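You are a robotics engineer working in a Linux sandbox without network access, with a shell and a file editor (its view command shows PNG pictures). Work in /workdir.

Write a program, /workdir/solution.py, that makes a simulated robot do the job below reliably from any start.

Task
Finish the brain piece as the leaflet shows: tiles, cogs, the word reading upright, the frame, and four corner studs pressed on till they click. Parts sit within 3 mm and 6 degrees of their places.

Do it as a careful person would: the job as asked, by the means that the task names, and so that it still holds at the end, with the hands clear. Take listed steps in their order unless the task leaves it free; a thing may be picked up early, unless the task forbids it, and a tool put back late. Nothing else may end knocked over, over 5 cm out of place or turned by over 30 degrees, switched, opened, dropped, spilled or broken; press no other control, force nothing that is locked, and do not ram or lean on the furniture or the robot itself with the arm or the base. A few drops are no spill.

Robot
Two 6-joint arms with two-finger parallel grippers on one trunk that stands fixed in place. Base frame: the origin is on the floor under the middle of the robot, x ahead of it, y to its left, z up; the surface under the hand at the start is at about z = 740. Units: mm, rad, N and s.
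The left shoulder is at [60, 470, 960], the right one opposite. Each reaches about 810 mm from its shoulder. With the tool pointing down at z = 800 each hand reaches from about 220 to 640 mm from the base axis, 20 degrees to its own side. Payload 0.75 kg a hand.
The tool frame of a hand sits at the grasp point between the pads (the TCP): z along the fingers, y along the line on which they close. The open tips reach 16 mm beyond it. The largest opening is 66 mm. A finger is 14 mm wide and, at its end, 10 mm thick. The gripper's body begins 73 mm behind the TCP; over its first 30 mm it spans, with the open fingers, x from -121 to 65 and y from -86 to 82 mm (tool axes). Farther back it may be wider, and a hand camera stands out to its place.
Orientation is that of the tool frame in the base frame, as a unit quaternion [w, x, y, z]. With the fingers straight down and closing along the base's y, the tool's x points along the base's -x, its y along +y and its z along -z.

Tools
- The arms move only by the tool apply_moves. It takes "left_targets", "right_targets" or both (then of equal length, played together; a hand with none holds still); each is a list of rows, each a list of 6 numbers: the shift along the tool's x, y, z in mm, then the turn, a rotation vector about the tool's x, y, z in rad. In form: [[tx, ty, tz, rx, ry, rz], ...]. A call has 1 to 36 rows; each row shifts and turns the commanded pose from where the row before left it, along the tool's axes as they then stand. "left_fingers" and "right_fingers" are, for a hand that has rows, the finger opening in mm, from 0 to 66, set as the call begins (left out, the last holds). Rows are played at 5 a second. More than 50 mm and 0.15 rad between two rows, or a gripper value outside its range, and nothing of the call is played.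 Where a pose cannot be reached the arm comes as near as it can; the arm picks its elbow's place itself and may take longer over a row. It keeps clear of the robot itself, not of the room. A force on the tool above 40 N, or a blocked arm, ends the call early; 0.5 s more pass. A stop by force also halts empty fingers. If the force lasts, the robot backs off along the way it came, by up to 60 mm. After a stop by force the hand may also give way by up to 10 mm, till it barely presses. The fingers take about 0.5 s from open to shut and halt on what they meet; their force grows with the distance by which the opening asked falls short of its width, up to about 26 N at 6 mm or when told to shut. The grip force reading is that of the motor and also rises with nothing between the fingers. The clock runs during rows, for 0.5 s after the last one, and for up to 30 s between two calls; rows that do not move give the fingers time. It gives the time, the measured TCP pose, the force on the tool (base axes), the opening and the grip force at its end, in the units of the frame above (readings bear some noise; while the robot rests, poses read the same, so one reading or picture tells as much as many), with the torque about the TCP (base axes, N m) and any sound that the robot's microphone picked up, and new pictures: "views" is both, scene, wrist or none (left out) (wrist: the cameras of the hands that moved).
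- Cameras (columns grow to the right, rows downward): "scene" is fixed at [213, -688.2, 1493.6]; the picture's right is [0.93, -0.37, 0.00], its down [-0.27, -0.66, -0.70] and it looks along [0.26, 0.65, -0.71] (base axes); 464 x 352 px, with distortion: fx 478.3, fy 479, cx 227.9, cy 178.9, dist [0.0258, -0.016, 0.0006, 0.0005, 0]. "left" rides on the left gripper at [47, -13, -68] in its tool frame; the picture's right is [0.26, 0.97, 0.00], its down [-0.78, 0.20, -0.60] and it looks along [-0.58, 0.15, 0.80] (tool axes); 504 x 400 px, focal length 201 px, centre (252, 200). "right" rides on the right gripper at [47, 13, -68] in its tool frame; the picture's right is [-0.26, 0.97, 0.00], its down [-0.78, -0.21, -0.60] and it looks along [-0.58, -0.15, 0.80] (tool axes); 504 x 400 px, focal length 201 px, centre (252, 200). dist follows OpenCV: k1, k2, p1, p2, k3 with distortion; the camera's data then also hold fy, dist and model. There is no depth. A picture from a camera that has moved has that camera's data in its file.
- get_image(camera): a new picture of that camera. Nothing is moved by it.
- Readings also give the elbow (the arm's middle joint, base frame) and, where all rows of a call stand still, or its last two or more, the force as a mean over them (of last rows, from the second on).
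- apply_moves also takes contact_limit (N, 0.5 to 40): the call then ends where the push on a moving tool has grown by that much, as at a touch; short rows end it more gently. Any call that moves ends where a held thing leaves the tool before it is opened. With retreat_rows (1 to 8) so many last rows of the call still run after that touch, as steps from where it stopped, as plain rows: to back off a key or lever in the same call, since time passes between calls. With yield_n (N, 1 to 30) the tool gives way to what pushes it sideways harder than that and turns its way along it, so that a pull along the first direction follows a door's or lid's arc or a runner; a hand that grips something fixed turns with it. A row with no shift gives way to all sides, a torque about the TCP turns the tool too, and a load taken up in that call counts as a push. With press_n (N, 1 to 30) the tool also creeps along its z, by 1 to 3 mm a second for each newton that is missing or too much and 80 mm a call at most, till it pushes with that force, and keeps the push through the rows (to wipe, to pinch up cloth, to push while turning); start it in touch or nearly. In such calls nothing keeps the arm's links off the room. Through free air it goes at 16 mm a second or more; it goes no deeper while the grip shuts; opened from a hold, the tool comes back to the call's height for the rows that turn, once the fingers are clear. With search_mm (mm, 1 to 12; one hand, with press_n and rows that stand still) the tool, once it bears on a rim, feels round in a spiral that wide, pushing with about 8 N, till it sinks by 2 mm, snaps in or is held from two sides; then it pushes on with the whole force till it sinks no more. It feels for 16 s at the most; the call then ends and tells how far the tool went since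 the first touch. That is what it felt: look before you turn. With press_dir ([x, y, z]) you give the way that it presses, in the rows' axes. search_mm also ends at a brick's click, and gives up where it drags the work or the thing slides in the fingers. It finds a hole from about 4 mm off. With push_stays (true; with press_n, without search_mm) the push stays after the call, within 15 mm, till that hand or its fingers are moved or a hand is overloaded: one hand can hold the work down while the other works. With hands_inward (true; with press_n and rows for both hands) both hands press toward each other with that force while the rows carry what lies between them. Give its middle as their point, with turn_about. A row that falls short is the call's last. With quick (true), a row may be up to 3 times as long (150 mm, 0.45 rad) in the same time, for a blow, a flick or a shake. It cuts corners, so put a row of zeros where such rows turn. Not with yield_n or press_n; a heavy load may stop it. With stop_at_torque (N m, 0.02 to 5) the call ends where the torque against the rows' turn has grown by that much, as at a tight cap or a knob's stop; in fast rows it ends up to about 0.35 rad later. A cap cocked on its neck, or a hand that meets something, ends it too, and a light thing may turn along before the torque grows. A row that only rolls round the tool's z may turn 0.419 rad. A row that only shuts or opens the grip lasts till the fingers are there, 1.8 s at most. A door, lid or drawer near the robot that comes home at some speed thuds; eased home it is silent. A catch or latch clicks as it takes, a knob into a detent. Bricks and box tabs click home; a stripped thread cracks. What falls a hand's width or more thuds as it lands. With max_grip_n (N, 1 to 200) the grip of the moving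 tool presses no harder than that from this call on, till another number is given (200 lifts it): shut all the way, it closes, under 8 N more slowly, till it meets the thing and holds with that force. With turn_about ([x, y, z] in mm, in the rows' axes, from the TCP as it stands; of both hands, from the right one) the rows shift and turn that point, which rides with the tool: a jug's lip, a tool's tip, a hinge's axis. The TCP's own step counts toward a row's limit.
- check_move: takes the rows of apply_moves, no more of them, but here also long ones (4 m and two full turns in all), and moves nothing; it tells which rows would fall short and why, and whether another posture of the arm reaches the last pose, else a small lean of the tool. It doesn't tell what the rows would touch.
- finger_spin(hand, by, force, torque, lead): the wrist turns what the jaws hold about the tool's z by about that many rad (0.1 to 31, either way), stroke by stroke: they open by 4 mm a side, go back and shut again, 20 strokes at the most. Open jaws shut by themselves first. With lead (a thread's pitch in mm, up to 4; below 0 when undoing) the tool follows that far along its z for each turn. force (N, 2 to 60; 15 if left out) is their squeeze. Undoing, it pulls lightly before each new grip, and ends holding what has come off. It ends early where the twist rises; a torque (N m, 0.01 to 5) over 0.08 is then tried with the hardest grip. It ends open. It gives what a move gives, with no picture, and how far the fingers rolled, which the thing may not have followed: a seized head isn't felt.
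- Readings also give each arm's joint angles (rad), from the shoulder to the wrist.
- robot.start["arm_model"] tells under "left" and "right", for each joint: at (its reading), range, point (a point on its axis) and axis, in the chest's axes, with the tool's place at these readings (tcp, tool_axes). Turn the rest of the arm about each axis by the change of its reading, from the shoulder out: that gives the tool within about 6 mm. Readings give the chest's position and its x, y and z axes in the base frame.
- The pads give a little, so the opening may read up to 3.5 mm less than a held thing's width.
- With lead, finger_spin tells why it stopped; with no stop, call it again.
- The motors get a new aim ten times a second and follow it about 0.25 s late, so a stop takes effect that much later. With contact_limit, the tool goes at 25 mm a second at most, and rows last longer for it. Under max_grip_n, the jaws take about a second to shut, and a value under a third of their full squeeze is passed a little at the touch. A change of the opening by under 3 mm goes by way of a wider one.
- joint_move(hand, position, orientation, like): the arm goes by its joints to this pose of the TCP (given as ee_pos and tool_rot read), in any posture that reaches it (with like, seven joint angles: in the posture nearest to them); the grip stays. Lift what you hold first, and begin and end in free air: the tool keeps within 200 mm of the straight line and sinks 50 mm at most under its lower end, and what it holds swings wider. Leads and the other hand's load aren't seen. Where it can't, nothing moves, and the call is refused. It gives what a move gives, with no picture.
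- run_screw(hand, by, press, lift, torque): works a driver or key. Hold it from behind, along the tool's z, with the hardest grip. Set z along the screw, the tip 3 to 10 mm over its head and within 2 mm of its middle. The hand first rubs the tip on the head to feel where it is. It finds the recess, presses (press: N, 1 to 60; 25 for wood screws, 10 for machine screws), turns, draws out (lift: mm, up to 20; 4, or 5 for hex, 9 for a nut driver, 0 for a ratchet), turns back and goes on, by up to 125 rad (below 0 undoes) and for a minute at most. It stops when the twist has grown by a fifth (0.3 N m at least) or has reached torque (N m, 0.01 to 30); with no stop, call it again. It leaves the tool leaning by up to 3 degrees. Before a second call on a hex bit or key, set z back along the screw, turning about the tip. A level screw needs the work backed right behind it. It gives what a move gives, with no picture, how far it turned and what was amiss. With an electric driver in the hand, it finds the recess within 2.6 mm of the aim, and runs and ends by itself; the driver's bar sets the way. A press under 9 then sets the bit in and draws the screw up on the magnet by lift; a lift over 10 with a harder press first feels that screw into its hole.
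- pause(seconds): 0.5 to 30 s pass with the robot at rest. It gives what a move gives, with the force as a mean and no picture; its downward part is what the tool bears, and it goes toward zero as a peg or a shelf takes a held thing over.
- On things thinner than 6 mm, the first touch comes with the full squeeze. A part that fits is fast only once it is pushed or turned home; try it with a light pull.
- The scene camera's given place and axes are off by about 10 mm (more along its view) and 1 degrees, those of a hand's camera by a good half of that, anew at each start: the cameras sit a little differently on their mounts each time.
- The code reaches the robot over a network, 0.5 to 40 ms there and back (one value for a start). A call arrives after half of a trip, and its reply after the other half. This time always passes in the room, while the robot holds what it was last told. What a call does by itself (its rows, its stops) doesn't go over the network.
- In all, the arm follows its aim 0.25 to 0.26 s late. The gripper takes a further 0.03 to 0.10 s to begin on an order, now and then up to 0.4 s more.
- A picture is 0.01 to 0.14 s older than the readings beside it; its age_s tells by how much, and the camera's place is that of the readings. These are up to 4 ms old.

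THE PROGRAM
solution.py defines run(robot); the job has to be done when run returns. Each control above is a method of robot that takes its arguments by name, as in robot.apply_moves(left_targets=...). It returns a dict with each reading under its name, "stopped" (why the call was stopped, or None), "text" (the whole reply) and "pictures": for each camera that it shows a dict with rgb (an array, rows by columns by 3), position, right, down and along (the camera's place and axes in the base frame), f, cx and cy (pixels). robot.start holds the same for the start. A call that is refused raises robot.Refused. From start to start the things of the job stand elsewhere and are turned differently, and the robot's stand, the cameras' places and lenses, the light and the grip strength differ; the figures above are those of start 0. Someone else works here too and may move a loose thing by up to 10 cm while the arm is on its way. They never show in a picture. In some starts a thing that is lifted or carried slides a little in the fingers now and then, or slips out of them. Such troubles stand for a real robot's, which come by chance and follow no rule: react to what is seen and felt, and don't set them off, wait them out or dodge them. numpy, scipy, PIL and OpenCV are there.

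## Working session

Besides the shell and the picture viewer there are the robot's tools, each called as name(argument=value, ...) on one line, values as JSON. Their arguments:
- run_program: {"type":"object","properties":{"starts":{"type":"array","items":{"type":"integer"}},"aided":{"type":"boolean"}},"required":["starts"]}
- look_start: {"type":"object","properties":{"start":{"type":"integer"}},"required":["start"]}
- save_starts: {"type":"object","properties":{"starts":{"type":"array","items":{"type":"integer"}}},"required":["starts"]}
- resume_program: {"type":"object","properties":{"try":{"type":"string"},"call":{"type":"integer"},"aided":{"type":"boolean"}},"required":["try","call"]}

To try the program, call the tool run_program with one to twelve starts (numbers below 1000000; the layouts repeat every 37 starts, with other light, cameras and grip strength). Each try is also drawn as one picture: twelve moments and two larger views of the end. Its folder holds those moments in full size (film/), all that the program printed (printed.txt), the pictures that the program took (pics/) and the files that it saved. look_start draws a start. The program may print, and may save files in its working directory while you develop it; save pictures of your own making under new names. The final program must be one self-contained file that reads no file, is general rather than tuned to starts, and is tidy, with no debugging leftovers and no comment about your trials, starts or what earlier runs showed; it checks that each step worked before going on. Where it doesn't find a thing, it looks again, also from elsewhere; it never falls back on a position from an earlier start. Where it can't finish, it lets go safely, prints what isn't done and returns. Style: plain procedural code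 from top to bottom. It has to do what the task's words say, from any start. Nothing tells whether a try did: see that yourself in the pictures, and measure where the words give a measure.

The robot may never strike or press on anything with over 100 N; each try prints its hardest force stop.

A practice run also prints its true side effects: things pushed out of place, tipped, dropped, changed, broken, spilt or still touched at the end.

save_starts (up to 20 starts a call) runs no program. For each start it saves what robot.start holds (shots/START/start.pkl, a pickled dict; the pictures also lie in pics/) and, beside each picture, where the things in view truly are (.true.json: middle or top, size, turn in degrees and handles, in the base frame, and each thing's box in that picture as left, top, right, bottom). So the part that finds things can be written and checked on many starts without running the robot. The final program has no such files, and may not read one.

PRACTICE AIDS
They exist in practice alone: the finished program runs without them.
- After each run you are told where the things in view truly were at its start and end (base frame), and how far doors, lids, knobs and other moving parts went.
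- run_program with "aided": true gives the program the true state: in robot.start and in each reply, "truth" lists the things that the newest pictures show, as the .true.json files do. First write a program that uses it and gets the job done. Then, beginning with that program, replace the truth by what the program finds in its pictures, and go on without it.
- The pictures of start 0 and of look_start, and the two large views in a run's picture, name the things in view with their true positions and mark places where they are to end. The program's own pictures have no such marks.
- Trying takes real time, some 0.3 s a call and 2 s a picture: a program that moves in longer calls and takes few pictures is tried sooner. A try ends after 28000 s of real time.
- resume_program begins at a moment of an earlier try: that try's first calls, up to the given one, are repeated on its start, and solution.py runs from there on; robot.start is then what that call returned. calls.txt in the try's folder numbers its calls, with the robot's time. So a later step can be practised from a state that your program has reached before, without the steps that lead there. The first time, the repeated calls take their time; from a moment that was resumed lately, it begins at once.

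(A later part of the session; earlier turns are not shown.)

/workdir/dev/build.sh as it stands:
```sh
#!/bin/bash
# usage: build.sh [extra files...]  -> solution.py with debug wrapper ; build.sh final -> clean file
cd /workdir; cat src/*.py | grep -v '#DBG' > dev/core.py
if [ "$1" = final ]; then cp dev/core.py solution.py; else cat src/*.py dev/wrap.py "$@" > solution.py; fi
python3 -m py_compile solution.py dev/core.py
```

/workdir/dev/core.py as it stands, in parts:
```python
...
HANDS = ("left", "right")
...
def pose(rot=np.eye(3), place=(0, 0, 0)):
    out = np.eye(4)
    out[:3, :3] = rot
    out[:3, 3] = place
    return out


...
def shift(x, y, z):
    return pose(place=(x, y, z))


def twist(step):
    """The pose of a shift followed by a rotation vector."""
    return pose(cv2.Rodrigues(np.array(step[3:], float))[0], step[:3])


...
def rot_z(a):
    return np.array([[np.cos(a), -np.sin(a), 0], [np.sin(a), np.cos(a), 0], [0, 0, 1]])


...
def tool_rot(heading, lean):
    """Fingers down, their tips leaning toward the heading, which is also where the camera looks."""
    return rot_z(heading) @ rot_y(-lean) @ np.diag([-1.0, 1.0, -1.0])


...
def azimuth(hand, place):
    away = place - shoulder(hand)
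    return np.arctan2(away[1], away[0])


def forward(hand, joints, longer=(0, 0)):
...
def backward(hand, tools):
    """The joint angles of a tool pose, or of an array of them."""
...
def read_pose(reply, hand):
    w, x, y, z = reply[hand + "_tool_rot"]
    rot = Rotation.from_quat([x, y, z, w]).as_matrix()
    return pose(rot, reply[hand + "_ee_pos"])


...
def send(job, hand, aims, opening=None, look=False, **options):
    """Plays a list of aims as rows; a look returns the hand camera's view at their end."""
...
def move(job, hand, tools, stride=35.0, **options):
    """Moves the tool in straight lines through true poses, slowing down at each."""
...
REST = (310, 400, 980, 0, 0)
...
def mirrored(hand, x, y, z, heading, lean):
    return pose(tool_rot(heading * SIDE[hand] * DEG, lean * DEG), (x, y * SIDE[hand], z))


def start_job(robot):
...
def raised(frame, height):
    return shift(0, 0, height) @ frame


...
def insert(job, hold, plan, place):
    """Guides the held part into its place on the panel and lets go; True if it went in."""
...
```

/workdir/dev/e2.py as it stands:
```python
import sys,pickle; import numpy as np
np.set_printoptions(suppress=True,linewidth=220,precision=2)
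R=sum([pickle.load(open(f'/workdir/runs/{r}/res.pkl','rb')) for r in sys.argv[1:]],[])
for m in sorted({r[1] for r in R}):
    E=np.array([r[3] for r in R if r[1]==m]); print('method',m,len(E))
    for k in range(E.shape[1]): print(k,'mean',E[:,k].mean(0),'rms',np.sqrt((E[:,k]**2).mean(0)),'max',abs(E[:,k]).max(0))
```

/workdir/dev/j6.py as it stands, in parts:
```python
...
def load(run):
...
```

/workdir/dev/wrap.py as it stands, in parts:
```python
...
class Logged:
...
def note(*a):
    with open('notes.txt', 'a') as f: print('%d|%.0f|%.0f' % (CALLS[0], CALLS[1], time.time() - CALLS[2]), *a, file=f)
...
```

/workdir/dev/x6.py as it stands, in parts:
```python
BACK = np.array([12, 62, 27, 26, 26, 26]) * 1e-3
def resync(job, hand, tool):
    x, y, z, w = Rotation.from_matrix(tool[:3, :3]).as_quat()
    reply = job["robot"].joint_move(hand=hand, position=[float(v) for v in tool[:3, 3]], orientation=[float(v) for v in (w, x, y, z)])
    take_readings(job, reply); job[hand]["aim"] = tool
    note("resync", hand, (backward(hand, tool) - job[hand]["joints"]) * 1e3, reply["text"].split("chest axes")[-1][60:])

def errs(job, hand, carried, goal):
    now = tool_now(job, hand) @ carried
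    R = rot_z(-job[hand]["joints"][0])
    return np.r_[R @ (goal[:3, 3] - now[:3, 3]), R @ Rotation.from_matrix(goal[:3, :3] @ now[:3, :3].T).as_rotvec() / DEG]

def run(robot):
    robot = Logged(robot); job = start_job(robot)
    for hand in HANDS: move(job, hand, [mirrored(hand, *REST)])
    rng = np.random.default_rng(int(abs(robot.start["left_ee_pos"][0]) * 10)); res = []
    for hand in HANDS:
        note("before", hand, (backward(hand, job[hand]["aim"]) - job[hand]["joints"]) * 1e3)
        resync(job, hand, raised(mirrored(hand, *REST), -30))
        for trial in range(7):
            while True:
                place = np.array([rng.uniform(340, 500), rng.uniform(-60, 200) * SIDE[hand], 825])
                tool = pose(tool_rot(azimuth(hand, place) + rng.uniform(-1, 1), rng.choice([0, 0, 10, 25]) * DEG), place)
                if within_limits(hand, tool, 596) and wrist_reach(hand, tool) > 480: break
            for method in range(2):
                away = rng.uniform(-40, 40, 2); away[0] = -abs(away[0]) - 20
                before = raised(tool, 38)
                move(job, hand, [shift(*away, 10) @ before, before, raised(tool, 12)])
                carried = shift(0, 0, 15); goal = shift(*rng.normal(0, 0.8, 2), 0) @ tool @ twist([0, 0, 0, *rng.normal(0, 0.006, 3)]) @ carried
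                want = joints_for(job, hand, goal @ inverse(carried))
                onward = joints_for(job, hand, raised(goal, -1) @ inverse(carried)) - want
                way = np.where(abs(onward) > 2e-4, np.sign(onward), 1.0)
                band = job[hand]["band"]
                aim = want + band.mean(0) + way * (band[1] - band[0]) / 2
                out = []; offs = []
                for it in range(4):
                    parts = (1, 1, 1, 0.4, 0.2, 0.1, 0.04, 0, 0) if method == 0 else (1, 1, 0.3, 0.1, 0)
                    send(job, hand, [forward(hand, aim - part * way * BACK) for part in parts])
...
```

```bash
cd /workdir; python3 dev/e2.py 013_start12 013_start5; cat runs/013_start*/notes.txt | cut -c1-250; python3 - <<'EOF'
import pickle,numpy as np
np.set_printoptions(suppress=True,linewidth=220,precision=1)
R=sum([pickle.load(open(f'/workdir/runs/{r}/res.pkl','rb')) for r in ('013_start12','013_start5')],[])
for r in R[::2]: print(r[0][0],'%.0f'%r[2],r[4].astype(int),r[5][-1]*1e3,r[5].std(0)*1e3)
EOF
```

```text
method 0 28
0 mean [ 1.09 -0.11  3.27 -0.03 -0.23  0.06] rms [1.84 0.61 4.43 0.12 0.42 0.14] max [ 4.16  1.77 10.5   0.31  0.95  0.28]
1 mean [ 0.18 -0.17 -0.04  0.   -0.03  0.01] rms [1.01 0.68 1.54 0.13 0.26 0.14] max [2.07 1.87 3.5  0.32 0.45 0.33]
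2 mean [-0.02  0.2   0.15  0.02  0.   -0.01] rms [0.88 0.66 1.52 0.16 0.24 0.19] max [2.13 1.41 3.53 0.39 0.66 0.48]
3 mean [-0.07 -0.04 -0.29 -0.02  0.07  0.01] rms [0.75 0.77 1.55 0.16 0.22 0.17] max [1.71 1.54 3.82 0.35 0.61 0.47]
4 mean [ 0.28 -0.32  0.41 -0.03 -0.01  0.01] rms [0.71 0.89 1.51 0.17 0.22 0.19] max [1.69 2.47 3.08 0.43 0.54 0.47]
5 mean [ 0.47 -0.43  2.86 -0.04 -0.09  0.02] rms [0.94 0.96 3.24 0.15 0.24 0.19] max [2.3  2.48 5.93 0.33 0.49 0.47]
6 mean [ 0.31 -0.52  5.67 -0.05 -0.06  0.01] rms [0.87 0.96 5.81 0.17 0.25 0.2 ] max [2.88 2.27 8.   0.42 0.55 0.47]
7 mean [ 0.21 -0.63  8.39 -0.06 -0.05  0.01] rms [0.88 0.98 8.48 0.17 0.26 0.2 ] max [ 1.91  2.26 11.7   0.42  0.61  0.47]
method 1 28
0 mean [ 0.56  0.23  1.95  0.01 -0.14  0.05] rms [1.4  0.71 3.15 0.13 0.3  0.16] max [3.5  1.7  7.54 0.29 0.82 0.45]
1 mean [ 0.06 -0.15  0.08  0.02 -0.06 -0.01] rms [0.96 0.9  1.35 0.15 0.2  0.16] max [2.35 2.28 3.42 0.36 0.55 0.43]
2 mean [-0.01 -0.1  -0.01 -0.05  0.08 -0.02] rms [0.89 0.82 0.9  0.16 0.17 0.17] max [2.31 1.74 1.8  0.39 0.37 0.48]
3 mean [ 0.05  0.33  0.14  0.04 -0.05  0.02] rms [1.06 0.97 1.45 0.16 0.17 0.21] max [2.77 2.68 3.5  0.28 0.53 0.43]
4 mean [ 0.59  0.07  1.11  0.03 -0.15  0.01] rms [1.28 0.91 1.87 0.15 0.24 0.21] max [3.18 2.39 3.62 0.27 0.61 0.44]
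5 mean [ 0.7  -0.19  3.4   0.03 -0.18  0.01] rms [1.42 0.98 3.66 0.15 0.3  0.21] max [3.69 2.26 6.3  0.33 0.84 0.44]
6 mean [ 0.6  -0.29  6.18  0.02 -0.18  0.02] rms [1.3  0.95 6.32 0.13 0.3  0.22] max [3.26 2.18 8.62 0.26 0.7  0.54]
7 mean [ 0.46 -0.38  9.14  0.01 -0.16  0.  ] rms [1.09 0.97 9.21 0.15 0.26 0.22] max [ 2.74  1.97 11.8   0.31  0.68  0.54]
2|7|3 before left [ -8.15  -6.9   -2.03  11.83   0.89 -12.86]
3|8|4 resync left [-1.94  5.49 -1.16 -0.58 -2.4  -1.72] 
130|246|135 before right [ 10.05   4.17  -1.1  -16.2   -3.77   9.81]
131|247|135 resync right [ 3.4   4.79  3.09 -4.16 -6.8  -1.02] 
2|7|4 before left [ -4.13 -12.87   1.53  10.79  -1.01  -8.56]
3|8|4 resync left [ -5.87   3.01   4.03   3.22 -10.37  -7.09] 
130|244|136 before right [  8.94   3.2   -2.8  -14.66   4.68  12.39]
131|245|137 resync right [ 1.94  6.59  0.69 -0.93 -2.89  2.29] 
l 539 [ 1  1  1  1 -1  1] [ 3.9 -5.7 -5.1 -2.3  1.6  2.7] [0.7 1.4 4.7 1.8 3.2 2. ]
l 500 [ 1  1  1  1 -1  1] [ 3.7 -6.8  2.5  1.8 -2.6  2.7] [0.7 2.1 2.8 0.6 3.1 1.1]
l 581 [ 1  1  1  1 -1 -1] [ 3.5 -4.6 -9.   1.6  3.  -1. ] [0.5 3.4 3.3 1.8 3.9 1.4]
l 590 [ 1  1  1  1 -1  1] [ 2.2 -8.1 -7.7  3.6  6.2  0. ] [0.2 3.3 5.8 1.8 3.4 2. ]
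l 543 [ 1  1  1  1 -1  1] [ 2.3 -7.2 -3.2  3.7  4.1 -2.1] [1.2 0.6 0.8 0.9 0.3 4.3]
l 494 [ 1  1  1  1 -1 -1] [ 0.6 -7.3 -1.9 -0.5  6.1 -1.7] [0.1 1.6 2.9 1.9 2.7 2.3]
l 536 [ 1  1  1  1 -1  1] [  3.5  -2.6 -11.4  -2.3   9.4   7. ] [0.9 4.  5.  1.  4.3 2.5]
r 550 [ 1  1  1  1 -1  1] [ 2.  -3.  -4.5  0.8  1.1  0.6] [0.7 2.4 3.7 1.9 2.8 2.1]
r 495 [ 1  1  1  1 -1 -1] [ 2.3 -2.5 -4.4  1.8  1.1 -1.6] [1.  1.9 5.2 1.  6.2 2.4]
r 556 [ 1  1  1  1 -1  1] [ 4.  -3.1 -5.2 -1.2 -1.1  7.5] [0.9 2.  3.9 2.2 3.2 1.8]
r 516 [ 1  1  1  1 -1  1] [ 4.7 -3.4 -1.9  1.   1.8  7.4] [1.2 1.4 0.8 1.1 3.  1.6]
r 499 [ 1  1  1  1 -1  1] [ 5.3 -2.5 -2.6 -2.3  0.2  5. ] [0.4 1.2 0.9 1.5 1.5 0.9]
r 570 [ 1  1  1  1 -1  1] [ 4.3  0.1 -9.  -2.8  2.6  8.9] [0.7 2.2 5.3 1.3 4.1 1. ]
r 490 [ 1  1  1 -1 -1  1] [ 3.9 -5.5  0.5 -3.9 -0.6  1.3] [1.3 1.3 0.8 3.2 0.9 5. ]
l 511 [ 1  1  1  1 -1  1] [ 2.1 -8.6 -6.5  5.5  3.1  3.5] [0.3 2.  1.8 2.7 1.8 2.6]
l 507 [ 1  1  1 -1 -1  1] [ 2.8 -9.6 -1.6  1.4 -4.4 -4.8] [1.  1.7 2.8 1.8 1.7 2.3]
l 540 [ 1  1  1  1 -1  1] [  1.7  -2.8 -11.6   0.7   9.    3.2] [0.9 2.2 2.9 1.3 3.7 3.2]
l 530 [ 1  1  1  1 -1  1] [ 0.4 -3.4 -7.3  3.2  7.1  0.4] [0.8 1.5 4.2 1.6 4.7 1.3]
l 481 [ 1  1  1 -1 -1  1] [ 0.2 -6.7 -1.3 -5.5 -0.7  0.1] [1.4 1.2 1.8 2.2 1.2 2.3]
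l 518 [ 1  1  1  1 -1 -1] [ 1.1 -1.2 -9.6 -0.2  6.2 -3.1] [0.7 1.8 2.  2.5 2.1 2.6]
l 521 [ 1  1  1  1 -1  1] [-3.5 -3.1 -6.4  4.5  4.  -4.4] [2.1 0.9 1.8 2.3 0.6 4. ]
r 554 [ 1  1  1  1 -1  1] [ 0.7 -6.5 -1.8  0.2  1.  -2.6] [0.8 2.3 3.2 0.8 3.1 1.9]
r 546 [ 1  1  1  1 -1  1] [-1.7 -5.7 -1.7  3.8  1.8 -1.2] [0.9 3.2 2.2 0.3 1.4 1.2]
r 591 [ 1  1  1  1 -1  1] [ 2.  -8.4 -5.5  3.6  0.4 -0.2] [0.6 5.3 7.9 2.3 4.9 1.7]
r 505 [ 1  1  1  1 -1  1] [-0.5 -8.9  0.6 -1.   1.  -0.7] [0.6 0.4 1.4 1.9 1.8 2.7]
r 520 [ 1  1  1  1 -1  1] [ 0.4 -6.2  3.5  0.8 -3.6  1.6] [0.6 1.4 1.7 1.5 0.9 1.5]
r 493 [ 1  1  1 -1 -1  1] [-0.2 -8.7  1.5  2.8 -3.6 -6. ] [0.8 0.4 1.6 1.4 1.2 2.6]
r 586 [ 1  1  1 -1 -1  1] [ -0.2 -13.9   2.7  -1.1  -3.2   1. ] [ 1.4  2.8 10.4  3.2  5.5  2.9]
```

```bash
cd /workdir; python3 - <<'EOF'
import pickle,numpy as np,sys
sys.path.insert(0,'dev'); from core import *
np.set_printoptions(suppress=True,linewidth=220,precision=1)
L=[];f=open('runs/013_start12/log.pkl','rb')
while True:
    try: L.append(pickle.load(f))
    except EOFError: break
aim=None
for i,(n,a,r) in enumerate(L[:58]):
    h='left'
    if n=='joint_move':
        w,x,y,z=a['orientation']; aim=pose(Rotation.from_quat([x,y,z,w]).as_matrix(),a['position']); continue
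    if aim is None: continue
    for row in a[h+'_targets']: aim=aim@twist(row)
    q=backward(h,read_pose(r,h)); A=backward(h,aim)
    if len(a[h+'_targets'])>9: q0=q.copy(); print('--')
    F=np.array(r.get(h+'_mean force',r[h+'_force']))
    print(i,len(a[h+'_targets']),'A',(A-q0)*1e3,'q',(q-q0)*1e3,'A-q',(A-q)*1e3,rot_z(-q[0])@r[h+'_force'],(rot_z(-q[0])@r[h+'_moment'])*100)
EOF
```

```text
--
3 24 A [ 1.5 -4.4 -0.7  0.3 -5.1  1.2] q [0. 0. 0. 0. 0. 0.] A-q [ 1.5 -4.4 -0.7  0.3 -5.1  1.2] [ 3.8 -0.5  6.5] [ 8.3 43.1 -5. ]
4 9 A [  0.5   5.4  12.1   7.9 -40.4   4.5] q [ -2.8  11.2  11.4   7.8 -39.5  -0.2] A-q [ 3.3 -5.8  0.8  0.  -0.9  4.7] [ 4.6 -0.3  5.5] [-11.4  40.3   6. ]
--
5 10 A [ 3.  -5.6 -8.2  1.   4.2  2.8] q [0. 0. 0. 0. 0. 0.] A-q [ 3.  -5.6 -8.2  1.   4.2  2.8] [-7.1  0.6  3.2] [-5.3 -6.   4. ]
--
6 10 A [  2.1  -2.4 -12.1   2.7   7.7  -0.9] q [0. 0. 0. 0. 0. 0.] A-q [  2.1  -2.4 -12.1   2.7   7.7  -0.9] [2.9 0.1 4. ] [-6.   5.3  4. ]
7 9 A [  1.1   0.7 -16.1   4.5  11.2  -4.6] q [ -2.7   6.4 -11.    6.7   9.6  -7.3] A-q [ 3.9 -5.7 -5.1 -2.3  1.6  2.7] [ 0.3 -0.1  4.5] [-11.4  40.3  -4. ]
8 8 A [  1.1   0.7 -16.1   4.5  11.2  -4.6] q [ -1.1   7.9 -10.    3.6   8.7  -4.2] A-q [ 2.2 -7.2 -6.1  0.9  2.5 -0.4] [-5.5 -0.1  4. ] [ 6.5  9.  -1. ]
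9 2 A [  1.1   5.  -13.5   4.2   4.4  -4. ] q [-1.2 12.4 -9.9  3.   6.1 -3.8] A-q [ 2.3 -7.5 -3.6  1.2 -1.7 -0.3] [-3.6 -0.2  4.5] [ 5.6 41.5 -4. ]
10 2 A [  1.1   9.2 -11.    3.9  -2.4  -3.5] q [-1.4 14.3 -9.6  3.9 -0.1 -4.1] A-q [ 2.6 -5.1 -1.4  0.1 -2.3  0.6] [ 3.7 -0.8  5. ] [ 8.2 35.3 -3. ]
11 2 A [ 1.1 13.6 -8.6  3.6 -9.1 -2.9] q [-0.9 18.3 -6.1  3.4 -7.4 -3. ] A-q [ 2.  -4.7 -2.5  0.2 -1.6  0. ] [ 4.4 -0.3  4.9] [ 6.5 39.4  0. ]
--
12 14 A [ 2.6 -4.4 -6.5 -0.1  5.4 -0.6] q [0. 0. 0. 0. 0. 0.] A-q [ 2.6 -4.4 -6.5 -0.1  5.4 -0.6] [ 4.5 -1.2  5.9] [ 7.5 45.2 -5. ]
13 5 A [  2.1  -0.4  19.3   9.2 -33.3 -11.9] q [ -0.2   5.1  25.8   5.4 -34.4 -14.9] A-q [ 2.3 -5.5 -6.5  3.7  1.1  3. ] [-5.8 -0.3  3.5] [ -6.3 -11.8   4. ]
14 6 A [  3.3  -9.   10.4   6.4 -29.9  -8.8] q [  0.4  -0.6   9.9   4.3 -25.3 -12. ] A-q [ 3.  -8.3  0.5  2.1 -4.6  3.2] [-5.3 -1.1  3.3] [-4.4 -8.1  3. ]
15 5 A [  4.1 -11.8  17.4   4.7 -35.7  -8.6] q [  3.3  -5.2  18.7   4.5 -33.2  -8.8] A-q [ 0.8 -6.6 -1.3  0.2 -2.5  0.2] [5.  0.9 5.3] [-8.9 37.  -4. ]
16 5 A [  1.9 -10.   15.6   2.8 -33.6 -11.6] q [ -0.9  -5.3  20.7  -2.1 -32.9 -14.5] A-q [ 2.8 -4.7 -5.1  4.9 -0.6  2.8] [-1.7 -0.6  4.4] [-7.7 18.6  3. ]
17 8 A [  1.9 -10.   15.6   2.8 -33.6 -11.6] q [ -0.1  -2.1  18.3  -1.  -29.4 -14.3] A-q [ 2.  -7.9 -2.7  3.8 -4.2  2.6] [-3.3 -0.1  4.9] [-9.9  9.9  4. ]
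18 2 A [  1.9  -5.7  18.2   2.5 -40.4 -11.1] q [ -0.1   1.2  18.8  -1.2 -33.2 -13.9] A-q [ 2.  -6.9 -0.7  3.7 -7.2  2.9] [-0.8  0.   4.9] [-9.  36.9  1. ]
19 2 A [  1.9  -1.3  20.6   2.2 -47.2 -10.5] q [  0.4   7.3  20.1  -1.9 -40.4  -9.8] A-q [ 1.5 -8.6  0.5  4.1 -6.8 -0.7] [-0.7 -1.1  4.8] [-5.8 42.1  4. ]
20 2 A [  1.9   3.1  22.9   1.9 -53.9  -9.9] q [  0.3  11.7  22.7  -1.6 -49.5 -11. ] A-q [ 1.5 -8.6  0.2  3.5 -4.4  1.1] [-4.9 -0.6  4.1] [-2.1 29.6  5. ]
--
21 15 A [ 0.9 -3.5 -6.5 -0.1  5.1  3.1] q [0. 0. 0. 0. 0. 0.] A-q [ 0.9 -3.5 -6.5 -0.1  5.1  3.1] [ 3.2 -1.2  5.3] [ 8.7 36.8 -3. ]
22 9 A [ -1.   15.4  -3.1  -2.9 -11.1  -0.2] q [-3.  23.7 -4.6 -4.7 -9.1 -2.5] A-q [ 2.  -8.2  1.5  1.8 -2.   2.3] [-2.2 -0.4  3.9] [ 4.9 -7.6  4. ]
23 9 A [  0.1   6.2  -1.2  -5.7 -13.1   1.3] q [ -2.1  10.4   3.4  -6.6 -18.    0.8] A-q [ 2.2 -4.3 -4.7  1.   4.9  0.4] [ 4.2 -0.1  5.1] [-10.4  39.4   8. ]
24 9 A [ 0.3 10.1 -7.4 -6.5 -6.2 -0.6] q [-2.6 20.  -8.3 -6.9 -3.8 -3.9] A-q [ 2.8 -9.9  0.9  0.4 -2.5  3.3] [ 2.1 -1.   4.6] [-5.5 38.2  3. ]
25 9 A [  0.9   4.5  -1.9  -7.1 -13.6   2.3] q [ -2.8  11.2  -4.4  -8.9 -10.9  -0.4] A-q [ 3.7 -6.8  2.5  1.8 -2.6  2.7] [ 1.6 -0.6  5.6] [-7.6 17.1  3. ]
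26 8 A [  0.9   4.5  -1.9  -7.1 -13.6   2.3] q [ -2.8  10.5  -0.4  -6.6 -14.1  -1.4] A-q [ 3.7 -6.  -1.4 -0.4  0.6  3.7] [ 0.9 -0.7  4.1] [-3.5 15.3  4. ]
27 2 A [  0.9   9.2   0.5  -7.1 -20.7   2.3] q [ -3.   13.3   0.4  -6.6 -17.8  -1.6] A-q [ 3.9 -4.   0.1 -0.4 -2.9  3.8] [2.3 0.1 5.2] [-13.2  39.6   7. ]
28 2 A [  0.9  14.1   2.8  -7.1 -27.8   2.3] q [ -1.6  21.   -0.1  -8.9 -23.    0.8] A-q [ 2.5 -7.   2.9  1.9 -4.8  1.4] [ 3.1 -0.6  5.8] [-6.8 39.7  1. ]
29 2 A [  0.9  19.    4.9  -7.1 -34.9   2.3] q [ -2.6  25.4   4.1  -6.6 -33.6  -1.2] A-q [ 3.5 -6.5  0.9 -0.4 -1.3  3.4] [ 4.2 -1.1  5.2] [-6.8 39.7  6. ]
--
30 14 A [ 3.6 -7.6 -2.1 -0.1  0.5  3.5] q [0. 0. 0. 0. 0. 0.] A-q [ 3.6 -7.6 -2.1 -0.1  0.5  3.5] [-0.4 -0.   4.4] [-8.  34.9  5. ]
31 5 A [  2.2  16.7  -8.    2.9 -13.9  16.4] q [ -0.5  22.1  -2.9   0.1 -17.2  13.8] A-q [ 2.7 -5.3 -5.1  2.8  3.3  2.6] [-9.4 -1.4  1.6] [ -7.2 -30.6   4. ]
32 5 A [  3.2  13.  -12.2   1.8 -10.8  17.3] q [ -0.7  21.4 -10.6   0.1 -10.8  12. ] A-q [ 3.9 -8.4 -1.6  1.7 -0.   5.3] [-10.5  -0.3   2.3] [  1.5 -36.4   2. ]
33 5 A [  4.4   9.9  -8.7   0.7 -14.1  20.1] q [  0.8  18.  -11.9  -4.3 -14.2  15.5] A-q [ 3.6 -8.2  3.2  5.   0.1  4.5] [ 3.5 -0.3  5.5] [-7.9 34.9  5. ]
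34 5 A [  4.   10.1  -3.9   3.9 -14.   19.3] q [  0.1  15.9  -1.5   2.4 -16.4  16.2] A-q [ 3.9 -5.7 -2.5  1.6  2.4  3.1] [ 3.8 -0.5  5.7] [-3.2 40.1  5. ]
35 8 A [  4.   10.1  -3.9   3.9 -14.   19.3] q [  0.2  16.6   0.1   2.4 -16.8  16.3] A-q [ 3.8 -6.5 -4.   1.6  2.8  3. ] [ 1.2 -0.4  4.9] [-9.  31.4  3. ]
36 2 A [  4.   14.9  -1.6   4.  -21.1  19.2] q [  1.   23.9  -2.2   2.3 -17.7  17. ] A-q [ 3.1 -9.   0.6  1.6 -3.4  2.2] [-2.  -0.9  4.7] [-11.3  37.3   4. ]
37 2 A [  4.   19.7   0.6   4.  -28.2  19.2] q [  1.5  25.8  -0.4   2.4 -25.3  17.6] A-q [ 2.5 -6.   1.1  1.6 -2.8  1.6] [ 3.8 -0.8  5.1] [-6.9 38.3  6. ]
38 2 A [  4.   24.6   2.8   4.  -35.2  19.1] q [  1.5  31.    0.7   2.4 -31.7  17.5] A-q [ 2.5 -6.3  2.   1.6 -3.5  1.6] [ 5.1 -0.6  5.9] [-8.1 39.9  5. ]
--
39 19 A [ -1.2  -6.5  -5.    6.1  -1.2 -11.4] q [0. 0. 0. 0. 0. 0.] A-q [ -1.2  -6.5  -5.    6.1  -1.2 -11.4] [5.2 0.2 5.4] [ 1.6 38.9  2. ]
40 9 A [  2.5  20.4 -23.4  -8.9  -0.2   4.7] q [  0.   32.2 -23.9 -12.    6.    8.5] A-q [  2.5 -11.8   0.4   3.1  -6.2  -3.8] [-8.6 -0.8  3.2] [ 6.4 18.2  2. ]
--
41 10 A [ 2.7 -7.4 -4.6  0.2  2.4 -3.2] q [0. 0. 0. 0. 0. 0.] A-q [ 2.7 -7.4 -4.6  0.2  2.4 -3.2] [ 6.7 -0.1  5. ] [-7.7 38.3  5. ]
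42 9 A [ 2.8 -3.  -9.7 -2.8 10.9 -2.5] q [ 0.6 10.1 -5.7 -7.7 14.8  2.4] A-q [  2.2 -13.2  -4.    5.   -3.9  -5. ] [-24.9  -0.7   0.7] [-12.1  -1.4   2. ]
--
43 10 A [ 3.5 -4.6 -9.   1.6  3.  -1. ] q [0. 0. 0. 0. 0. 0.] A-q [ 3.5 -4.6 -9.   1.6  3.  -1. ] [ 6.6 -1.   5.6] [-10.1  33.9   3. ]
44 8 A [ 3.5 -4.6 -9.   1.6  3.  -1. ] q [ 1.   0.7  1.9 -1.7 -1.3  1.2] A-q [  2.5  -5.3 -10.8   3.3   4.3  -2.2] [ 7.6 -1.1  4.4] [-7.2 41.4 -3. ]
45 2 A [ 3.5 -1.7 -4.5  1.9 -4.3 -1.7] q [ 1.1  5.3  5.7 -1.9 -7.1  2.7] A-q [  2.3  -7.  -10.2   3.7   2.7  -4.4] [-9.9  0.6  2.9] [-11.3  23.2  -1. ]
46 2 A [  3.5   1.3  -0.3   2.1 -11.6  -2.5] q [  1.   10.6   5.8  -1.7 -12.4   2. ] A-q [ 2.4 -9.3 -6.1  3.8  0.8 -4.5] [-9.3 -0.1  3.7] [-4.8 31.   2. ]
47 2 A [  3.5   4.4   3.7   2.3 -18.7  -3.2] q [  0.3  10.9  10.2   0.5 -21.2   0.5] A-q [ 3.2 -6.5 -6.4  1.8  2.5 -3.8] [ 5.  -0.2  5.1] [-9.2 35.6  2. ]
--
48 13 A [  0.5 -10.4  -2.9   1.3  -2.4   0.8] q [0. 0. 0. 0. 0. 0.] A-q [  0.5 -10.4  -2.9   1.3  -2.4   0.8] [-6.4 -0.3  3.3] [ 8.  12.8  2. ]
49 5 A [  0.3  -2.1  17.1   2.6 -36.4   7.7] q [ -3.    4.3  21.   -2.  -34.5  12.7] A-q [ 3.2 -6.4 -3.8  4.5 -1.9 -5. ] [ 5.9 -0.2  5.5] [-8.5 37.3  2. ]
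50 6 A [  2.8  -3.2  15.7   3.5 -37.4   7.8] q [ -1.4   1.7  24.2   1.6 -40.5  11. ] A-q [ 4.2 -4.8 -8.5  1.9  3.1 -3.2] [ 5.1 -0.7  5.7] [-9.3 35.6  1. ]
51 6 A [  3.7  -1.6  11.    0.9 -32.5   9.6] q [  0.8  -1.2  28.7  -3.1 -41.4  12.4] A-q [  2.9  -0.4 -17.7   4.    8.9  -2.8] [-0.1 -0.4  4.7] [-11.5  18.7   0. ]
52 6 A [  2.5   2.8   1.7   3.  -26.6  10. ] q [ -0.1  11.7  13.2   0.1 -28.5  13.5] A-q [  2.5  -8.9 -11.5   2.9   1.9  -3.5] [-19.9   0.1   1.6] [-12.5   2.1  -1. ]
53 8 A [  2.5   2.8   1.7   3.  -26.6  10. ] q [  0.4  12.8  11.8   0.1 -28.2  14. ] A-q [  2.1 -10.  -10.1   3.    1.6  -4. ] [-16.8  -0.6   3.1] [-13.3   4.9  -4. ]
54 2 A [  2.5   5.9   5.8   3.3 -33.7   9.1] q [  0.5  17.2   5.9  -0.  -26.7  14.3] A-q [  2.  -11.3  -0.1   3.3  -7.   -5.1] [-10.4  -0.1   3.4] [-6.2 32.8  2. ]
55 2 A [  2.5   9.1   9.6   3.6 -40.7   8.3] q [  0.9  24.8   5.2  -0.2 -30.7  13.7] A-q [  1.6 -15.7   4.3   3.8 -10.   -5.4] [-12.5  -0.6   3.5] [-6.4 40.9  7. ]
56 2 A [  2.5  12.5  13.2   3.9 -47.6   7.4] q [  0.1  24.5   9.6   2.6 -41.6   9.8] A-q [  2.4 -12.1   3.6   1.3  -6.   -2.4] [ 7.  -1.3  5.5] [-2.5 37.7  3. ]
--
57 16 A [-3.7 -6.4 -4.   2.6 -0.4 -5.9] q [0. 0. 0. 0. 0. 0.] A-q [-3.7 -6.4 -4.   2.6 -0.4 -5.9] [ 5.8 -0.7  6. ] [ 6.5 36.3 -4. ]
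```

```bash
cd /workdir; python3 - <<'EOF'
import pickle,numpy as np,sys
np.set_printoptions(suppress=True,linewidth=220,precision=2)
R=sum([pickle.load(open(f'/workdir/runs/{r}/res.pkl','rb')) for r in ('013_start12','013_start5')],[])
D=np.array([r[3][4]-r[3][3] for r in R]); print(D[:28]); print(D.mean(0),D.std(0))
L=[];f=open('runs/013_start12/log.pkl','rb')
while True:
    try: L.append(pickle.load(f))
    except EOFError: break
for i in (7,8,16,17,25,26,34,35): print(L[i][2]['time'],L[i][2]['left_ee_pos'],L[i][2]['left_tool_rot'],L[i][2]['left_joint angles'],L[i][2]['left_elbow'],L[i][1]['left_targets'][-1])
EOF
```

```text
[[ 0.33 -0.37  1.1   0.14 -0.08  0.01]
 [ 0.46 -0.62  1.21 -0.06 -0.25  0.  ]
 [ 0.6  -0.44  0.7  -0.11 -0.    0.  ]
 [ 0.59 -0.05  0.8   0.   -0.11 -0.  ]
 [ 0.32 -0.25  1.    0.09 -0.07  0.  ]
 [-0.14 -0.26  0.2  -0.    0.    0.  ]
 [ 0.28  0.01  0.9  -0.    0.    0.  ]
 [ 0.68 -0.06  2.3  -0.04 -0.16 -0.  ]
 [ 0.52 -0.65  1.1  -0.02 -0.16 -0.  ]
 [ 0.66  0.03  0.7  -0.09 -0.07 -0.  ]
 [ 0.32  0.06  1.   -0.09 -0.06 -0.12]
 [ 1.44 -0.18  1.72  0.01 -0.42 -0.02]
 [ 0.3   0.08  0.6   0.07 -0.09  0.  ]
 [ 0.1  -0.28  0.5  -0.01 -0.16  0.  ]
 [ 0.58 -0.18  1.   -0.02 -0.11 -0.08]
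 [ 0.43 -0.32  1.   -0.02 -0.11  0.  ]
 [ 0.45 -0.25  0.9   0.    0.   -0.  ]
 [ 0.62 -0.39  0.91 -0.03 -0.11 -0.01]
 [ 0.56 -0.51  0.6  -0.04 -0.11  0.  ]
 [ 0.56 -0.51  1.4  -0.04 -0.11 -0.09]
 [ 0.63 -0.5   0.9   0.12 -0.1  -0.  ]
 [ 0.52 -0.34  0.9   0.01 -0.11 -0.  ]
 [ 0.52  0.02  0.8  -0.07 -0.09 -0.  ]
 [ 1.17 -0.33  1.2   0.11 -0.23 -0.  ]
 [ 0.23 -0.33  0.6  -0.    0.    0.  ]
 [ 0.47  0.06  0.9  -0.04 -0.11  0.  ]
 [ 0.51 -0.34  0.5   0.08 -0.09 -0.1 ]
 [ 0.02 -0.12  0.8   0.08 -0.08  0.01]]
[ 0.45 -0.27  0.84 -0.01 -0.09 -0.01] [0.31 0.26 0.37 0.07 0.08 0.08]
22.7 [423.7, 32.5, 825.1] [0.073, 0.58, 0.81, -0.048] [0.857, 0.792, 0.0, 1.14, 0.068, 1.045, -0.415] [225.8, 276.7, 1127.0] [0.0, 0.0, 1.1368683772161603e-13, 1.0436829288226241e-17, 7.989227727830544e-18, -2.5670765904867688e-17]
24.9 [423.8, 33.0, 824.0] [0.072, 0.58, 0.81, -0.049] [0.855, 0.794, 0.0, 1.14, 0.072, 1.045, -0.419] [229.5, 276.8, 1127.8] [0.0, 0.0, 0.0, 0.0, 0.0, 0.0]
37.6 [420.8, 33.9, 825.0] [0.073, 0.573, 0.815, -0.052] [0.857, 0.782, 0.0, 1.164, 0.077, 1.031, -0.405] [226.6, 277.1, 1130.9] [2.246600697155259, 0.6398614591039973, 3.9642025711503948, -0.00011367954972352566, 0.006787169342599546, 0.002203687509788877]
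39.8 [421.0, 34.6, 823.8] [0.071, 0.573, 0.815, -0.051] [0.855, 0.784, 0.0, 1.164, 0.075, 1.031, -0.405] [226.6, 277.1, 1130.9] [0.0, 0.0, 0.0, 0.0, 0.0, 0.0]
55.6 [442.7, 154.5, 827.0] [-0.002, 0.623, 0.782, -0.001] [0.689, 0.651, 0.0, 1.391, 0.002, 1.105, -0.658] [236.7, 324.0, 1161.9] [1.4210854715202004e-14, -5.684341886080802e-14, 0.0, 3.964104998643411e-19, 4.906490925470368e-19, -1.5157657207564516e-17]
57.8 [442.5, 155.2, 826.3] [-0.002, 0.623, 0.782, 0.0] [0.688, 0.651, 0.0, 1.391, 0.002, 1.105, -0.658] [236.5, 324.7, 1161.1] [0.0, 0.0, 0.0, 0.0, 0.0, 0.0]
70.2 [443.7, 155.4, 824.7] [-0.004, 0.631, 0.776, 0.002] [0.688, 0.66, 0.0, 1.382, -0.005, 1.11, -0.675] [237.0, 324.2, 1160.2] [1.5933135327091605, 0.06525238573703973, 3.8091530283165866, 0.002147351943175754, 0.00636260558582005, 0.002593912351081575]
72.4 [443.3, 155.8, 823.9] [-0.005, 0.631, 0.776, 0.002] [0.688, 0.66, 0.0, 1.384, -0.005, 1.108, -0.675] [237.0, 324.2, 1160.2] [0.0, 0.0, 0.0, 0.0, 0.0, 0.0]
```

```bash
cd /workdir; python3 - <<'EOF'
s=open('dev/x6.py').read()
s=s[:s.index('def run')]+'''def run(robot):
    robot = Logged(robot); job = start_job(robot); hand = "left"
    for h in HANDS: move(job, h, [mirrored(h, *REST)])
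    resync(job, hand, raised(mirrored(hand, *REST), -30))
    place = np.array([420, 100, 825.]); az = azimuth(hand, place); tool = pose(tool_rot(az + 0.3, 0), place)
    move(job, hand, [raised(tool, 38), tool]); res = []
    way = np.array([1, 1, 1, 1, -1, 1.]); R = rot_z(az)
    slow = robot.start["left_ee_pos"][0] % 1 < 0.5
    note("slow", slow)
    for name, steps in (("same", [np.zeros(6)] * 6), ("tan", [np.r_[R @ [0, 0.2 * k, 0], 0, 0, 0] for k in range(14)]),
                        ("rad", [np.r_[R @ [0.25 * k, 0, 0], 0, 0, 0] for k in range(14)])):
      for parts in ((1, 1, 1, 0.4, 0.2, 0.1, 0.04, 0, 0, 0, 0, 0), (1, 1, 1, 0.5, 0, 0, 0, 0, 0)):
        for step in steps:
            goal = shift(*step[:3]) @ tool; aim = backward(hand, goal)
            send(job, hand, [forward(hand, aim - part * way * BACK) for part in parts], look=True)
            e = errs(job, hand, np.eye(4), goal)
            note(name, len(parts), e, (aim - job[hand]["joints"]) * 1e3, (job[hand]["joints"] - backward(hand, tool)) * 1e3)
'''
open('dev/x7.py','w').write(s)
EOF
dev/build.sh dev/x7.py
```

```text
(no output)
```

run_program(starts=[12], aided=true)

```text
start 12: the program ran to its end; ended at 194 s after 72 calls; force stops 0; side effects: none; picture: runs/014_start12/film.png
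truly, at the start (base frame, mm): mounted brain panel middle [402.0, 0.0, 764.0], turned -90.0 degrees; teal flower tile middle [590.0, 106.0, 754.0], turned 122.0 degrees; red flower tile middle [363.0, -177.0, 754.0], turned 168.0 degrees; large cog middle [444.0, 164.0, 750.0], turned -163.0 degrees; small cog middle [583.0, -43.0, 750.0], turned 103.0 degrees; word block middle [382.0, -241.0, 753.0], turned -78.0 degrees; teal frame bar middle [474.0, 409.0, 752.0], turned 6.0 degrees; red frame bar middle [507.0, -245.0, 755.0], turned -90.0 degrees; teal frame bar middle [505.0, 287.0, 755.0], turned -23.0 degrees; red frame bar middle [565.0, -245.0, 755.0], turned -90.0 degrees; corner stud middle [357.0, 135.0, 754.0], turned -146.0 degrees; corner stud middle [259.0, 3.0, 748.0], turned -88.0 degrees; corner stud middle [306.0, -152.0, 754.0], turned -71.0 degrees; corner stud middle [297.0, -220.0, 754.0], turned -145.0 degrees; gray project board middle [442.0, 0.0, 743.0], turned -90.0 degrees
truly, at the end (base frame, mm): mounted brain panel middle [402.0, 0.0, 764.0], turned -90.0 degrees; teal flower tile middle [590.0, 106.0, 754.0], turned 122.0 degrees; red flower tile middle [363.0, -177.0, 754.0], turned 168.0 degrees; large cog middle [444.0, 164.0, 750.0], turned -163.0 degrees; small cog middle [583.0, -43.0, 750.0], turned 103.0 degrees; word block middle [382.0, -241.0, 753.0], turned -78.0 degrees; teal frame bar middle [474.0, 409.0, 752.0], turned 6.0 degrees; red frame bar middle [507.0, -245.0, 755.0], turned -90.0 degrees; teal frame bar middle [505.0, 287.0, 755.0], turned -23.0 degrees; red frame bar middle [565.0, -245.0, 755.0], turned -90.0 degrees; corner stud middle [357.0, 135.0, 754.0], turned -146.0 degrees; corner stud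 middle [259.0, 3.0, 748.0], turned -88.0 degrees; corner stud middle [306.0, -152.0, 754.0], turned -71.0 degrees; corner stud middle [297.0, -220.0, 754.0], turned -145.0 degrees; gray project board middle [442.0, 0.0, 743.0], turned -90.0 degrees; brain piece leaflet middle [712.0, 0.0, 873.0], turned -90.0 degrees
```

```bash
cd /workdir; cut -d'|' -f3- runs/014_start12/notes.txt | cut -d' ' -f2-
```

```text
resync left [-3.94  4.51  0.47  2.09 -4.45 -2.74] 
slow False
same 12 [ 0.82  1.71  3.3   0.25 -0.25 -0.15] [ 1.6  -5.25 -2.18  4.84  2.98  2.16] [-1.6   5.25  2.18 -4.84 -2.98 -2.16]
same 12 [ 1.32  1.51  3.7   0.17 -0.45 -0.11] [ 1.77 -6.53 -1.23  3.24 -0.16  2.41] [-1.77  6.53  1.23 -3.24  0.16 -2.41]
same 12 [ 2.8   1.89  5.6   0.09 -0.74 -0.19] [ 3.03 -7.85 -5.74  1.76  0.69  5.54] [-3.03  7.85  5.74 -1.76 -0.69 -5.54]
same 12 [ 1.59  2.08  3.4   0.3  -0.14 -0.23] [ 2.01 -1.48 -9.65  5.71  8.66  3.64] [-2.01  1.48  9.65 -5.71 -8.66 -3.64]
same 12 [ 1.26  1.15  4.6   0.17 -0.51 -0.13] [ 1.06 -8.82 -0.19  3.3   0.09  1.96] [-1.06  8.82  0.19 -3.3  -0.09 -1.96]
same 12 [ 0.82  1.99  4.3   0.33 -0.1  -0.24] [ 1.61 -5.04 -6.24  6.39  9.46  3.1 ] [-1.61  5.04  6.24 -6.39 -9.46 -3.1 ]
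same 9 [ 2.54  0.74  6.5   0.22 -0.85 -0.23] [ -0.06 -11.43  -2.26   4.23  -1.12   2.14] [ 0.06 11.43  2.26 -4.23  1.12 -2.14]
same 9 [ 0.97  1.43  3.7   0.25 -0.21 -0.25] [ 1.06 -4.83 -4.42  4.86  5.61  3.32] [-1.06  4.83  4.42 -4.86 -5.61 -3.32]
same 9 [ 0.83  1.57  5.    0.36 -0.47 -0.08] [  0.62 -10.35   1.22   6.85   1.    -0.85] [-0.62 10.35 -1.22 -6.85 -1.    0.85]
same 9 [ 1.46  1.51  5.3   0.31 -0.52 -0.05] [ 0.85 -9.31 -1.83  5.87  2.06 -0.64] [-0.85  9.31  1.83 -5.87 -2.06  0.64]
same 9 [ 1.58  2.78  4.    0.36 -0.51 -0.02] [ 2.95 -6.75 -1.93  6.92 -0.18  0.38] [-2.95  6.75  1.93 -6.92  0.18 -0.38]
same 9 [ 2.66  1.6   4.8   0.21 -0.44 -0.07] [  1.67  -3.58 -10.85   4.04   6.71   1.21] [-1.67  3.58 10.85 -4.04 -6.71 -1.21]
tan 12 [ 1.62  0.52  5.3  -0.02 -0.44 -0.14] [ 1.13 -7.87 -4.55 -0.36  4.69  3.65] [-1.13  7.87  4.55  0.36 -4.69 -3.65]
tan 12 [ 1.12  0.92  5.8   0.32 -0.39 -0.31] [-0.36 -9.66 -2.99  6.09  5.9   2.58] [ 0.75  9.66  2.99 -6.09 -5.89 -2.19]
tan 12 [ 1.26  1.12  4.9   0.42 -0.3  -0.34] [-0.65 -6.75 -5.21  8.03  6.74  1.86] [ 1.43  6.75  5.21 -8.03 -6.74 -1.09]
tan 12 [ 1.27  1.18  4.8   0.26 -0.33  0.09] [ 0.55 -6.92 -4.51  4.95  5.72 -3.03] [ 0.62  6.92  4.51 -4.95 -5.72  4.2 ]
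tan 12 [ 0.98  1.38  5.    0.25 -0.39 -0.29] [ 1.01 -8.91 -1.47  4.71  3.59  4.08] [ 0.54  8.92  1.47 -4.71 -3.59 -2.53]
tan 12 [ 1.34  1.37  4.5   0.52  0.01 -0.35] [ -0.84  -2.28 -12.2    9.95  14.61   1.06] [  2.78   2.28  12.2   -9.95 -14.61   0.88]
tan 12 [ 1.07  1.    4.7   0.3  -0.16 -0.  ] [-0.08 -5.49 -6.85  5.72  9.52 -2.38] [ 2.4   5.5   6.84 -5.72 -9.52  4.71]
tan 12 [ 2.56  0.58  7.4   0.33 -0.49 -0.12] [ -1.08  -8.58 -10.94   6.26  10.91  -1.57] [  3.8    8.59  10.92  -6.26 -10.9    4.28]
tan 12 [ 1.29  0.91  6.7   0.27 -0.29 -0.06] [-0.05 -9.41 -6.77  5.15 11.06 -1.23] [  3.15   9.42   6.75  -5.15 -11.06   4.33]
tan 12 [ 1.93  0.76  6.8   0.37 -0.42 -0.21] [-1.07 -8.87 -8.17  7.2   9.76 -0.35] [ 4.55  8.88  8.15 -7.2  -9.75  3.83]
tan 12 [ 1.22  1.37  5.2   0.46 -0.06 -0.29] [ -0.41  -4.55 -10.47   8.76  14.01   0.91] [  4.29   4.56  10.45  -8.76 -14.     2.97]
tan 12 [ 3.21  0.6   8.7   0.2  -0.63 -0.12] [ -0.17 -10.09 -12.88   3.8   11.94   0.36] [  4.43  10.1   12.85  -3.8  -11.93   3.9 ]
tan 12 [ 1.52  0.08  6.7   0.09 -0.27 -0.15] [-0.47 -8.41 -8.66  1.78 12.28  1.35] [  5.12   8.43   8.62  -1.78 -12.27   3.3 ]
tan 12 [ 0.45  1.33  5.8   0.41  0.07 -0.32] [-0.17 -6.52 -8.94  7.84 16.75  2.07] [  5.21   6.54   8.9   -7.84 -16.73   2.97]
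tan 9 [ 2.19 -0.04  8.1   0.07 -0.55 -0.23] [ -0.57 -11.57  -7.84   1.38   9.82   2.93] [ 0.57 11.57  7.84 -1.38 -9.82 -2.93]
tan 9 [ 1.55  1.07  5.4   0.43 -0.12 -0.35] [ -0.84  -4.49 -11.32   8.27  13.71   1.74] [  1.22   4.49  11.32  -8.27 -13.71  -1.36]
tan 9 [ 1.46  2.05  4.7   0.26 -0.21 -0.09] [ 2.21 -4.71 -8.32  4.98  9.4   1.71] [-1.44  4.71  8.32 -4.98 -9.4  -0.93]
tan 9 [ 0.28  1.17  5.8   0.31 -0.14 -0.13] [ 0.15 -9.62 -3.05  6.03 10.2  -0.02] [  1.02   9.63   3.05  -6.03 -10.2    1.18]
tan 9 [ 0.69  2.08  6.2   0.39 -0.1  -0.32] [ 1.4  -8.39 -6.87  7.5  13.48  3.78] [  0.15   8.39   6.87  -7.5  -13.48  -2.23]
tan 9 [ 0.23  0.08  7.    0.61 -0.21 -0.3 ] [ -3.97 -12.41  -2.21  11.75  11.01  -3.62] [  5.91  12.41   2.2  -11.75 -11.01   5.56]
tan 9 [ 1.07  1.    7.8   0.43 -0.29 -0.22] [ -0.95 -11.86  -6.17   8.21  12.92  -0.51] [  3.27  11.87   6.16  -8.21 -12.92   2.83]
tan 9 [ 1.79 -0.35  5.3   0.38 -0.24 -0.06] [ -3.29  -4.97 -10.05   7.4   10.74  -5.36] [  6.     4.97  10.04  -7.4  -10.73   8.08]
tan 9 [ 1.29  0.77  5.6   0.15 -0.14 -0.13] [ 0.47 -5.95 -9.27  2.88 12.7   1.6 ] [  2.63   5.96   9.25  -2.88 -12.69   1.5 ]
tan 9 [ 2.14  0.54  5.1   0.45 -0.11 -0.35] [ -1.96  -1.89 -15.14   8.6   15.13   0.46] [  5.45   1.9   15.12  -8.6  -15.12   3.02]
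tan 9 [ 1.22  0.67  6.    0.37 -0.32 -0.07] [-1.19 -8.85 -5.27  7.06  8.53 -2.91] [ 5.07  8.86  5.25 -7.06 -8.51  6.78]
tan 9 [ 1.16  0.65  6.2   0.29 -0.13 -0.11] [-0.7  -7.16 -9.19  5.59 14.08 -1.1 ] [  4.96   7.17   9.16  -5.59 -14.06   5.36]
tan 9 [ 1.09  0.64  3.9   0.33 -0.11 -0.04] [-1.   -3.59 -7.51  6.36  9.17 -2.91] [ 5.65  3.61  7.48 -6.36 -9.15  7.56]
tan 9 [ 2.3  -1.49  4.3   0.43 -0.16  0.09] [ -5.8   -0.73 -14.4    8.26  12.27 -10.88] [ 10.84   0.75  14.36  -8.26 -12.25  15.91]
rad 12 [ 1.34 -0.06  6.2   0.42 -0.01 -0.1 ] [ -2.92  -5.12 -13.06   8.02  18.    -4.51] [  2.92   5.12  13.06  -8.02 -18.     4.51]
rad 12 [ 1.09  0.72  6.7   0.36 -0.14 -0.17] [-1.04 -8.22 -9.02  6.94 14.87 -0.99] [  1.04   9.06   7.42  -6.94 -14.12   0.99]
rad 12 [ 2.69  0.1   8.9   0.28 -0.66 -0.21] [ -1.7  -12.42  -9.17   5.35  10.08  -0.33] [ 1.7  14.12  5.97 -5.35 -8.58  0.33]
rad 12 [ 2.38 -0.62  8.5   0.35 -0.35 -0.26] [ -3.6   -9.18 -13.81   6.84  16.88  -2.01] [  3.6   11.73   9.01  -6.84 -14.62   2.01]
rad 12 [ 0.94 -1.07  6.8   0.33  0.04  0.02] [ -4.28  -6.77 -12.09   6.35  19.56  -7.35] [  4.28  10.17   5.69  -6.35 -16.55   7.35]
rad 12 [ 1.68 -0.28  7.1   0.36 -0.13 -0.07] [ -2.94  -6.8  -13.13   6.84  17.57  -4.59] [  2.94  11.06   5.11  -6.84 -13.81   4.59]
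rad 12 [ 1.92  0.57  6.6   0.34 -0.01 -0.12] [ -1.16  -3.8  -16.99   6.46  20.53  -1.87] [  1.16   8.9    7.36  -6.46 -16.02   1.87]
rad 12 [ 2.38  0.22  7.2   0.39 -0.19 -0.03] [ -2.23  -5.26 -16.41   7.56  18.27  -4.83] [  2.23  11.22   5.18  -7.56 -13.     4.83]
rad 12 [ 2.07 -0.36  8.    0.29 -0.34 -0.06] [ -2.67  -9.3  -11.67   5.65  14.95  -3.95] [ 2.67 16.11 -1.18 -5.65 -8.92  3.95]
rad 12 [ 1.48 -1.08  6.8   0.14  0.08 -0.12] [ -3.01  -4.41 -16.51   2.69  22.32  -2.05] [  3.01  12.08   2.05  -2.69 -15.52   2.05]
rad 12 [ 2.92  0.14  8.9   0.47 -0.35 -0.31] [ -2.88  -7.86 -17.7    9.    19.48  -1.33] [  2.88  16.39   1.62  -9.   -11.93   1.33]
rad 12 [0.76 0.96 7.4  0.32 0.14 0.07] [ -0.29  -7.04 -13.72   6.14  23.24  -4.05] [  0.29  16.43  -3.98  -6.14 -14.93   4.05]
rad 12 [ 1.17 -0.59  8.1   0.07  0.02 -0.09] [ -1.62  -8.2  -14.05   1.36  22.54  -0.62] [  1.62  18.45  -5.28  -1.36 -13.46   0.62]
rad 12 [ 1.97  0.26  7.    0.36  0.04 -0.28] [ -1.89  -3.51 -18.94   6.87  23.09   0.18] [  1.89  14.62  -2.01  -6.87 -13.25  -0.18]
rad 9 [ 1.34  0.37  6.7   0.56 -0.03 -0.19] [ -3.05  -6.1  -13.07  10.75  18.72  -4.26] [  3.05   6.1   13.07 -10.75 -18.72   4.26]
rad 9 [ 2.01  0.94  7.4   0.28 -0.01  0.03] [ -0.07  -4.77 -18.14   5.43  22.76  -2.96] [  0.07   5.61  16.54  -5.43 -22.01   2.96]
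rad 9 [ 1.83  1.08  5.9   0.39 -0.11 -0.02] [ -0.55  -4.17 -13.75   7.52  16.    -3.36] [  0.55   5.87  10.55  -7.52 -14.5    3.36]
rad 9 [ 1.24  0.5   7.6   0.29 -0.08 -0.13] [ -0.99  -8.42 -11.93   5.58  18.99  -1.09] [  0.99  10.96   7.12  -5.58 -16.74   1.09]
rad 9 [ 0.92  0.78  6.6   0.3   0.03 -0.27] [ -0.51  -6.63 -11.62   5.74  18.82   1.86] [  0.51  10.03   5.22  -5.74 -15.81  -1.86]
rad 9 [ 1.89 -0.35  7.1   0.39 -0.08 -0.2 ] [ -3.32  -5.48 -15.64   7.55  19.67  -3.01] [  3.32   9.73   7.63  -7.55 -15.91   3.01]
rad 9 [ 2.   -0.07  8.3   0.42 -0.17 -0.18] [ -2.98  -8.   -15.28   8.13  20.32  -3.24] [  2.98  13.1    5.65  -8.13 -15.81   3.24]
rad 9 [ 1.83 -0.78  6.7   0.37  0.01 -0.07] [ -4.03  -3.97 -17.02   7.2   21.11  -5.8 ] [  4.03   9.93   5.78  -7.2  -15.84   5.8 ]
rad 9 [ 1.29  0.41  8.6   0.3  -0.18 -0.24] [ -1.22 -10.95 -10.73   5.78  18.55   0.45] [  1.22  17.76  -2.12  -5.78 -12.51  -0.45]
rad 9 [ 2.53  0.14  7.8   0.37  0.14 -0.24] [ -2.2   -1.71 -25.34   7.1   29.57  -1.1 ] [  2.2    9.38  10.88  -7.1  -22.78   1.1 ]
rad 9 [ 2.77  0.85  8.    0.43 -0.05 -0.11] [ -1.26  -3.46 -22.75   8.3   25.35  -2.84] [  1.26  11.99   6.67  -8.3  -17.79   2.84]
rad 9 [ 2.6   0.56  6.5   0.41 -0.11 -0.25] [ -1.67  -2.42 -19.2    7.86  19.64  -0.54] [  1.67  11.8    1.49  -7.86 -11.32   0.54]
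rad 9 [ 1.94 -0.37  7.5   0.1  -0.   -0.11] [ -1.4   -4.85 -18.22   1.96  23.06  -0.37] [  1.4   15.1   -1.11  -1.96 -13.98   0.37]
rad 9 [ 1.98 -0.73  7.6   0.38 -0.22 -0.32] [ -3.96  -7.41 -13.73   7.28  17.33  -1.43] [ 3.96 18.52 -7.22 -7.28 -7.49  1.43]
```

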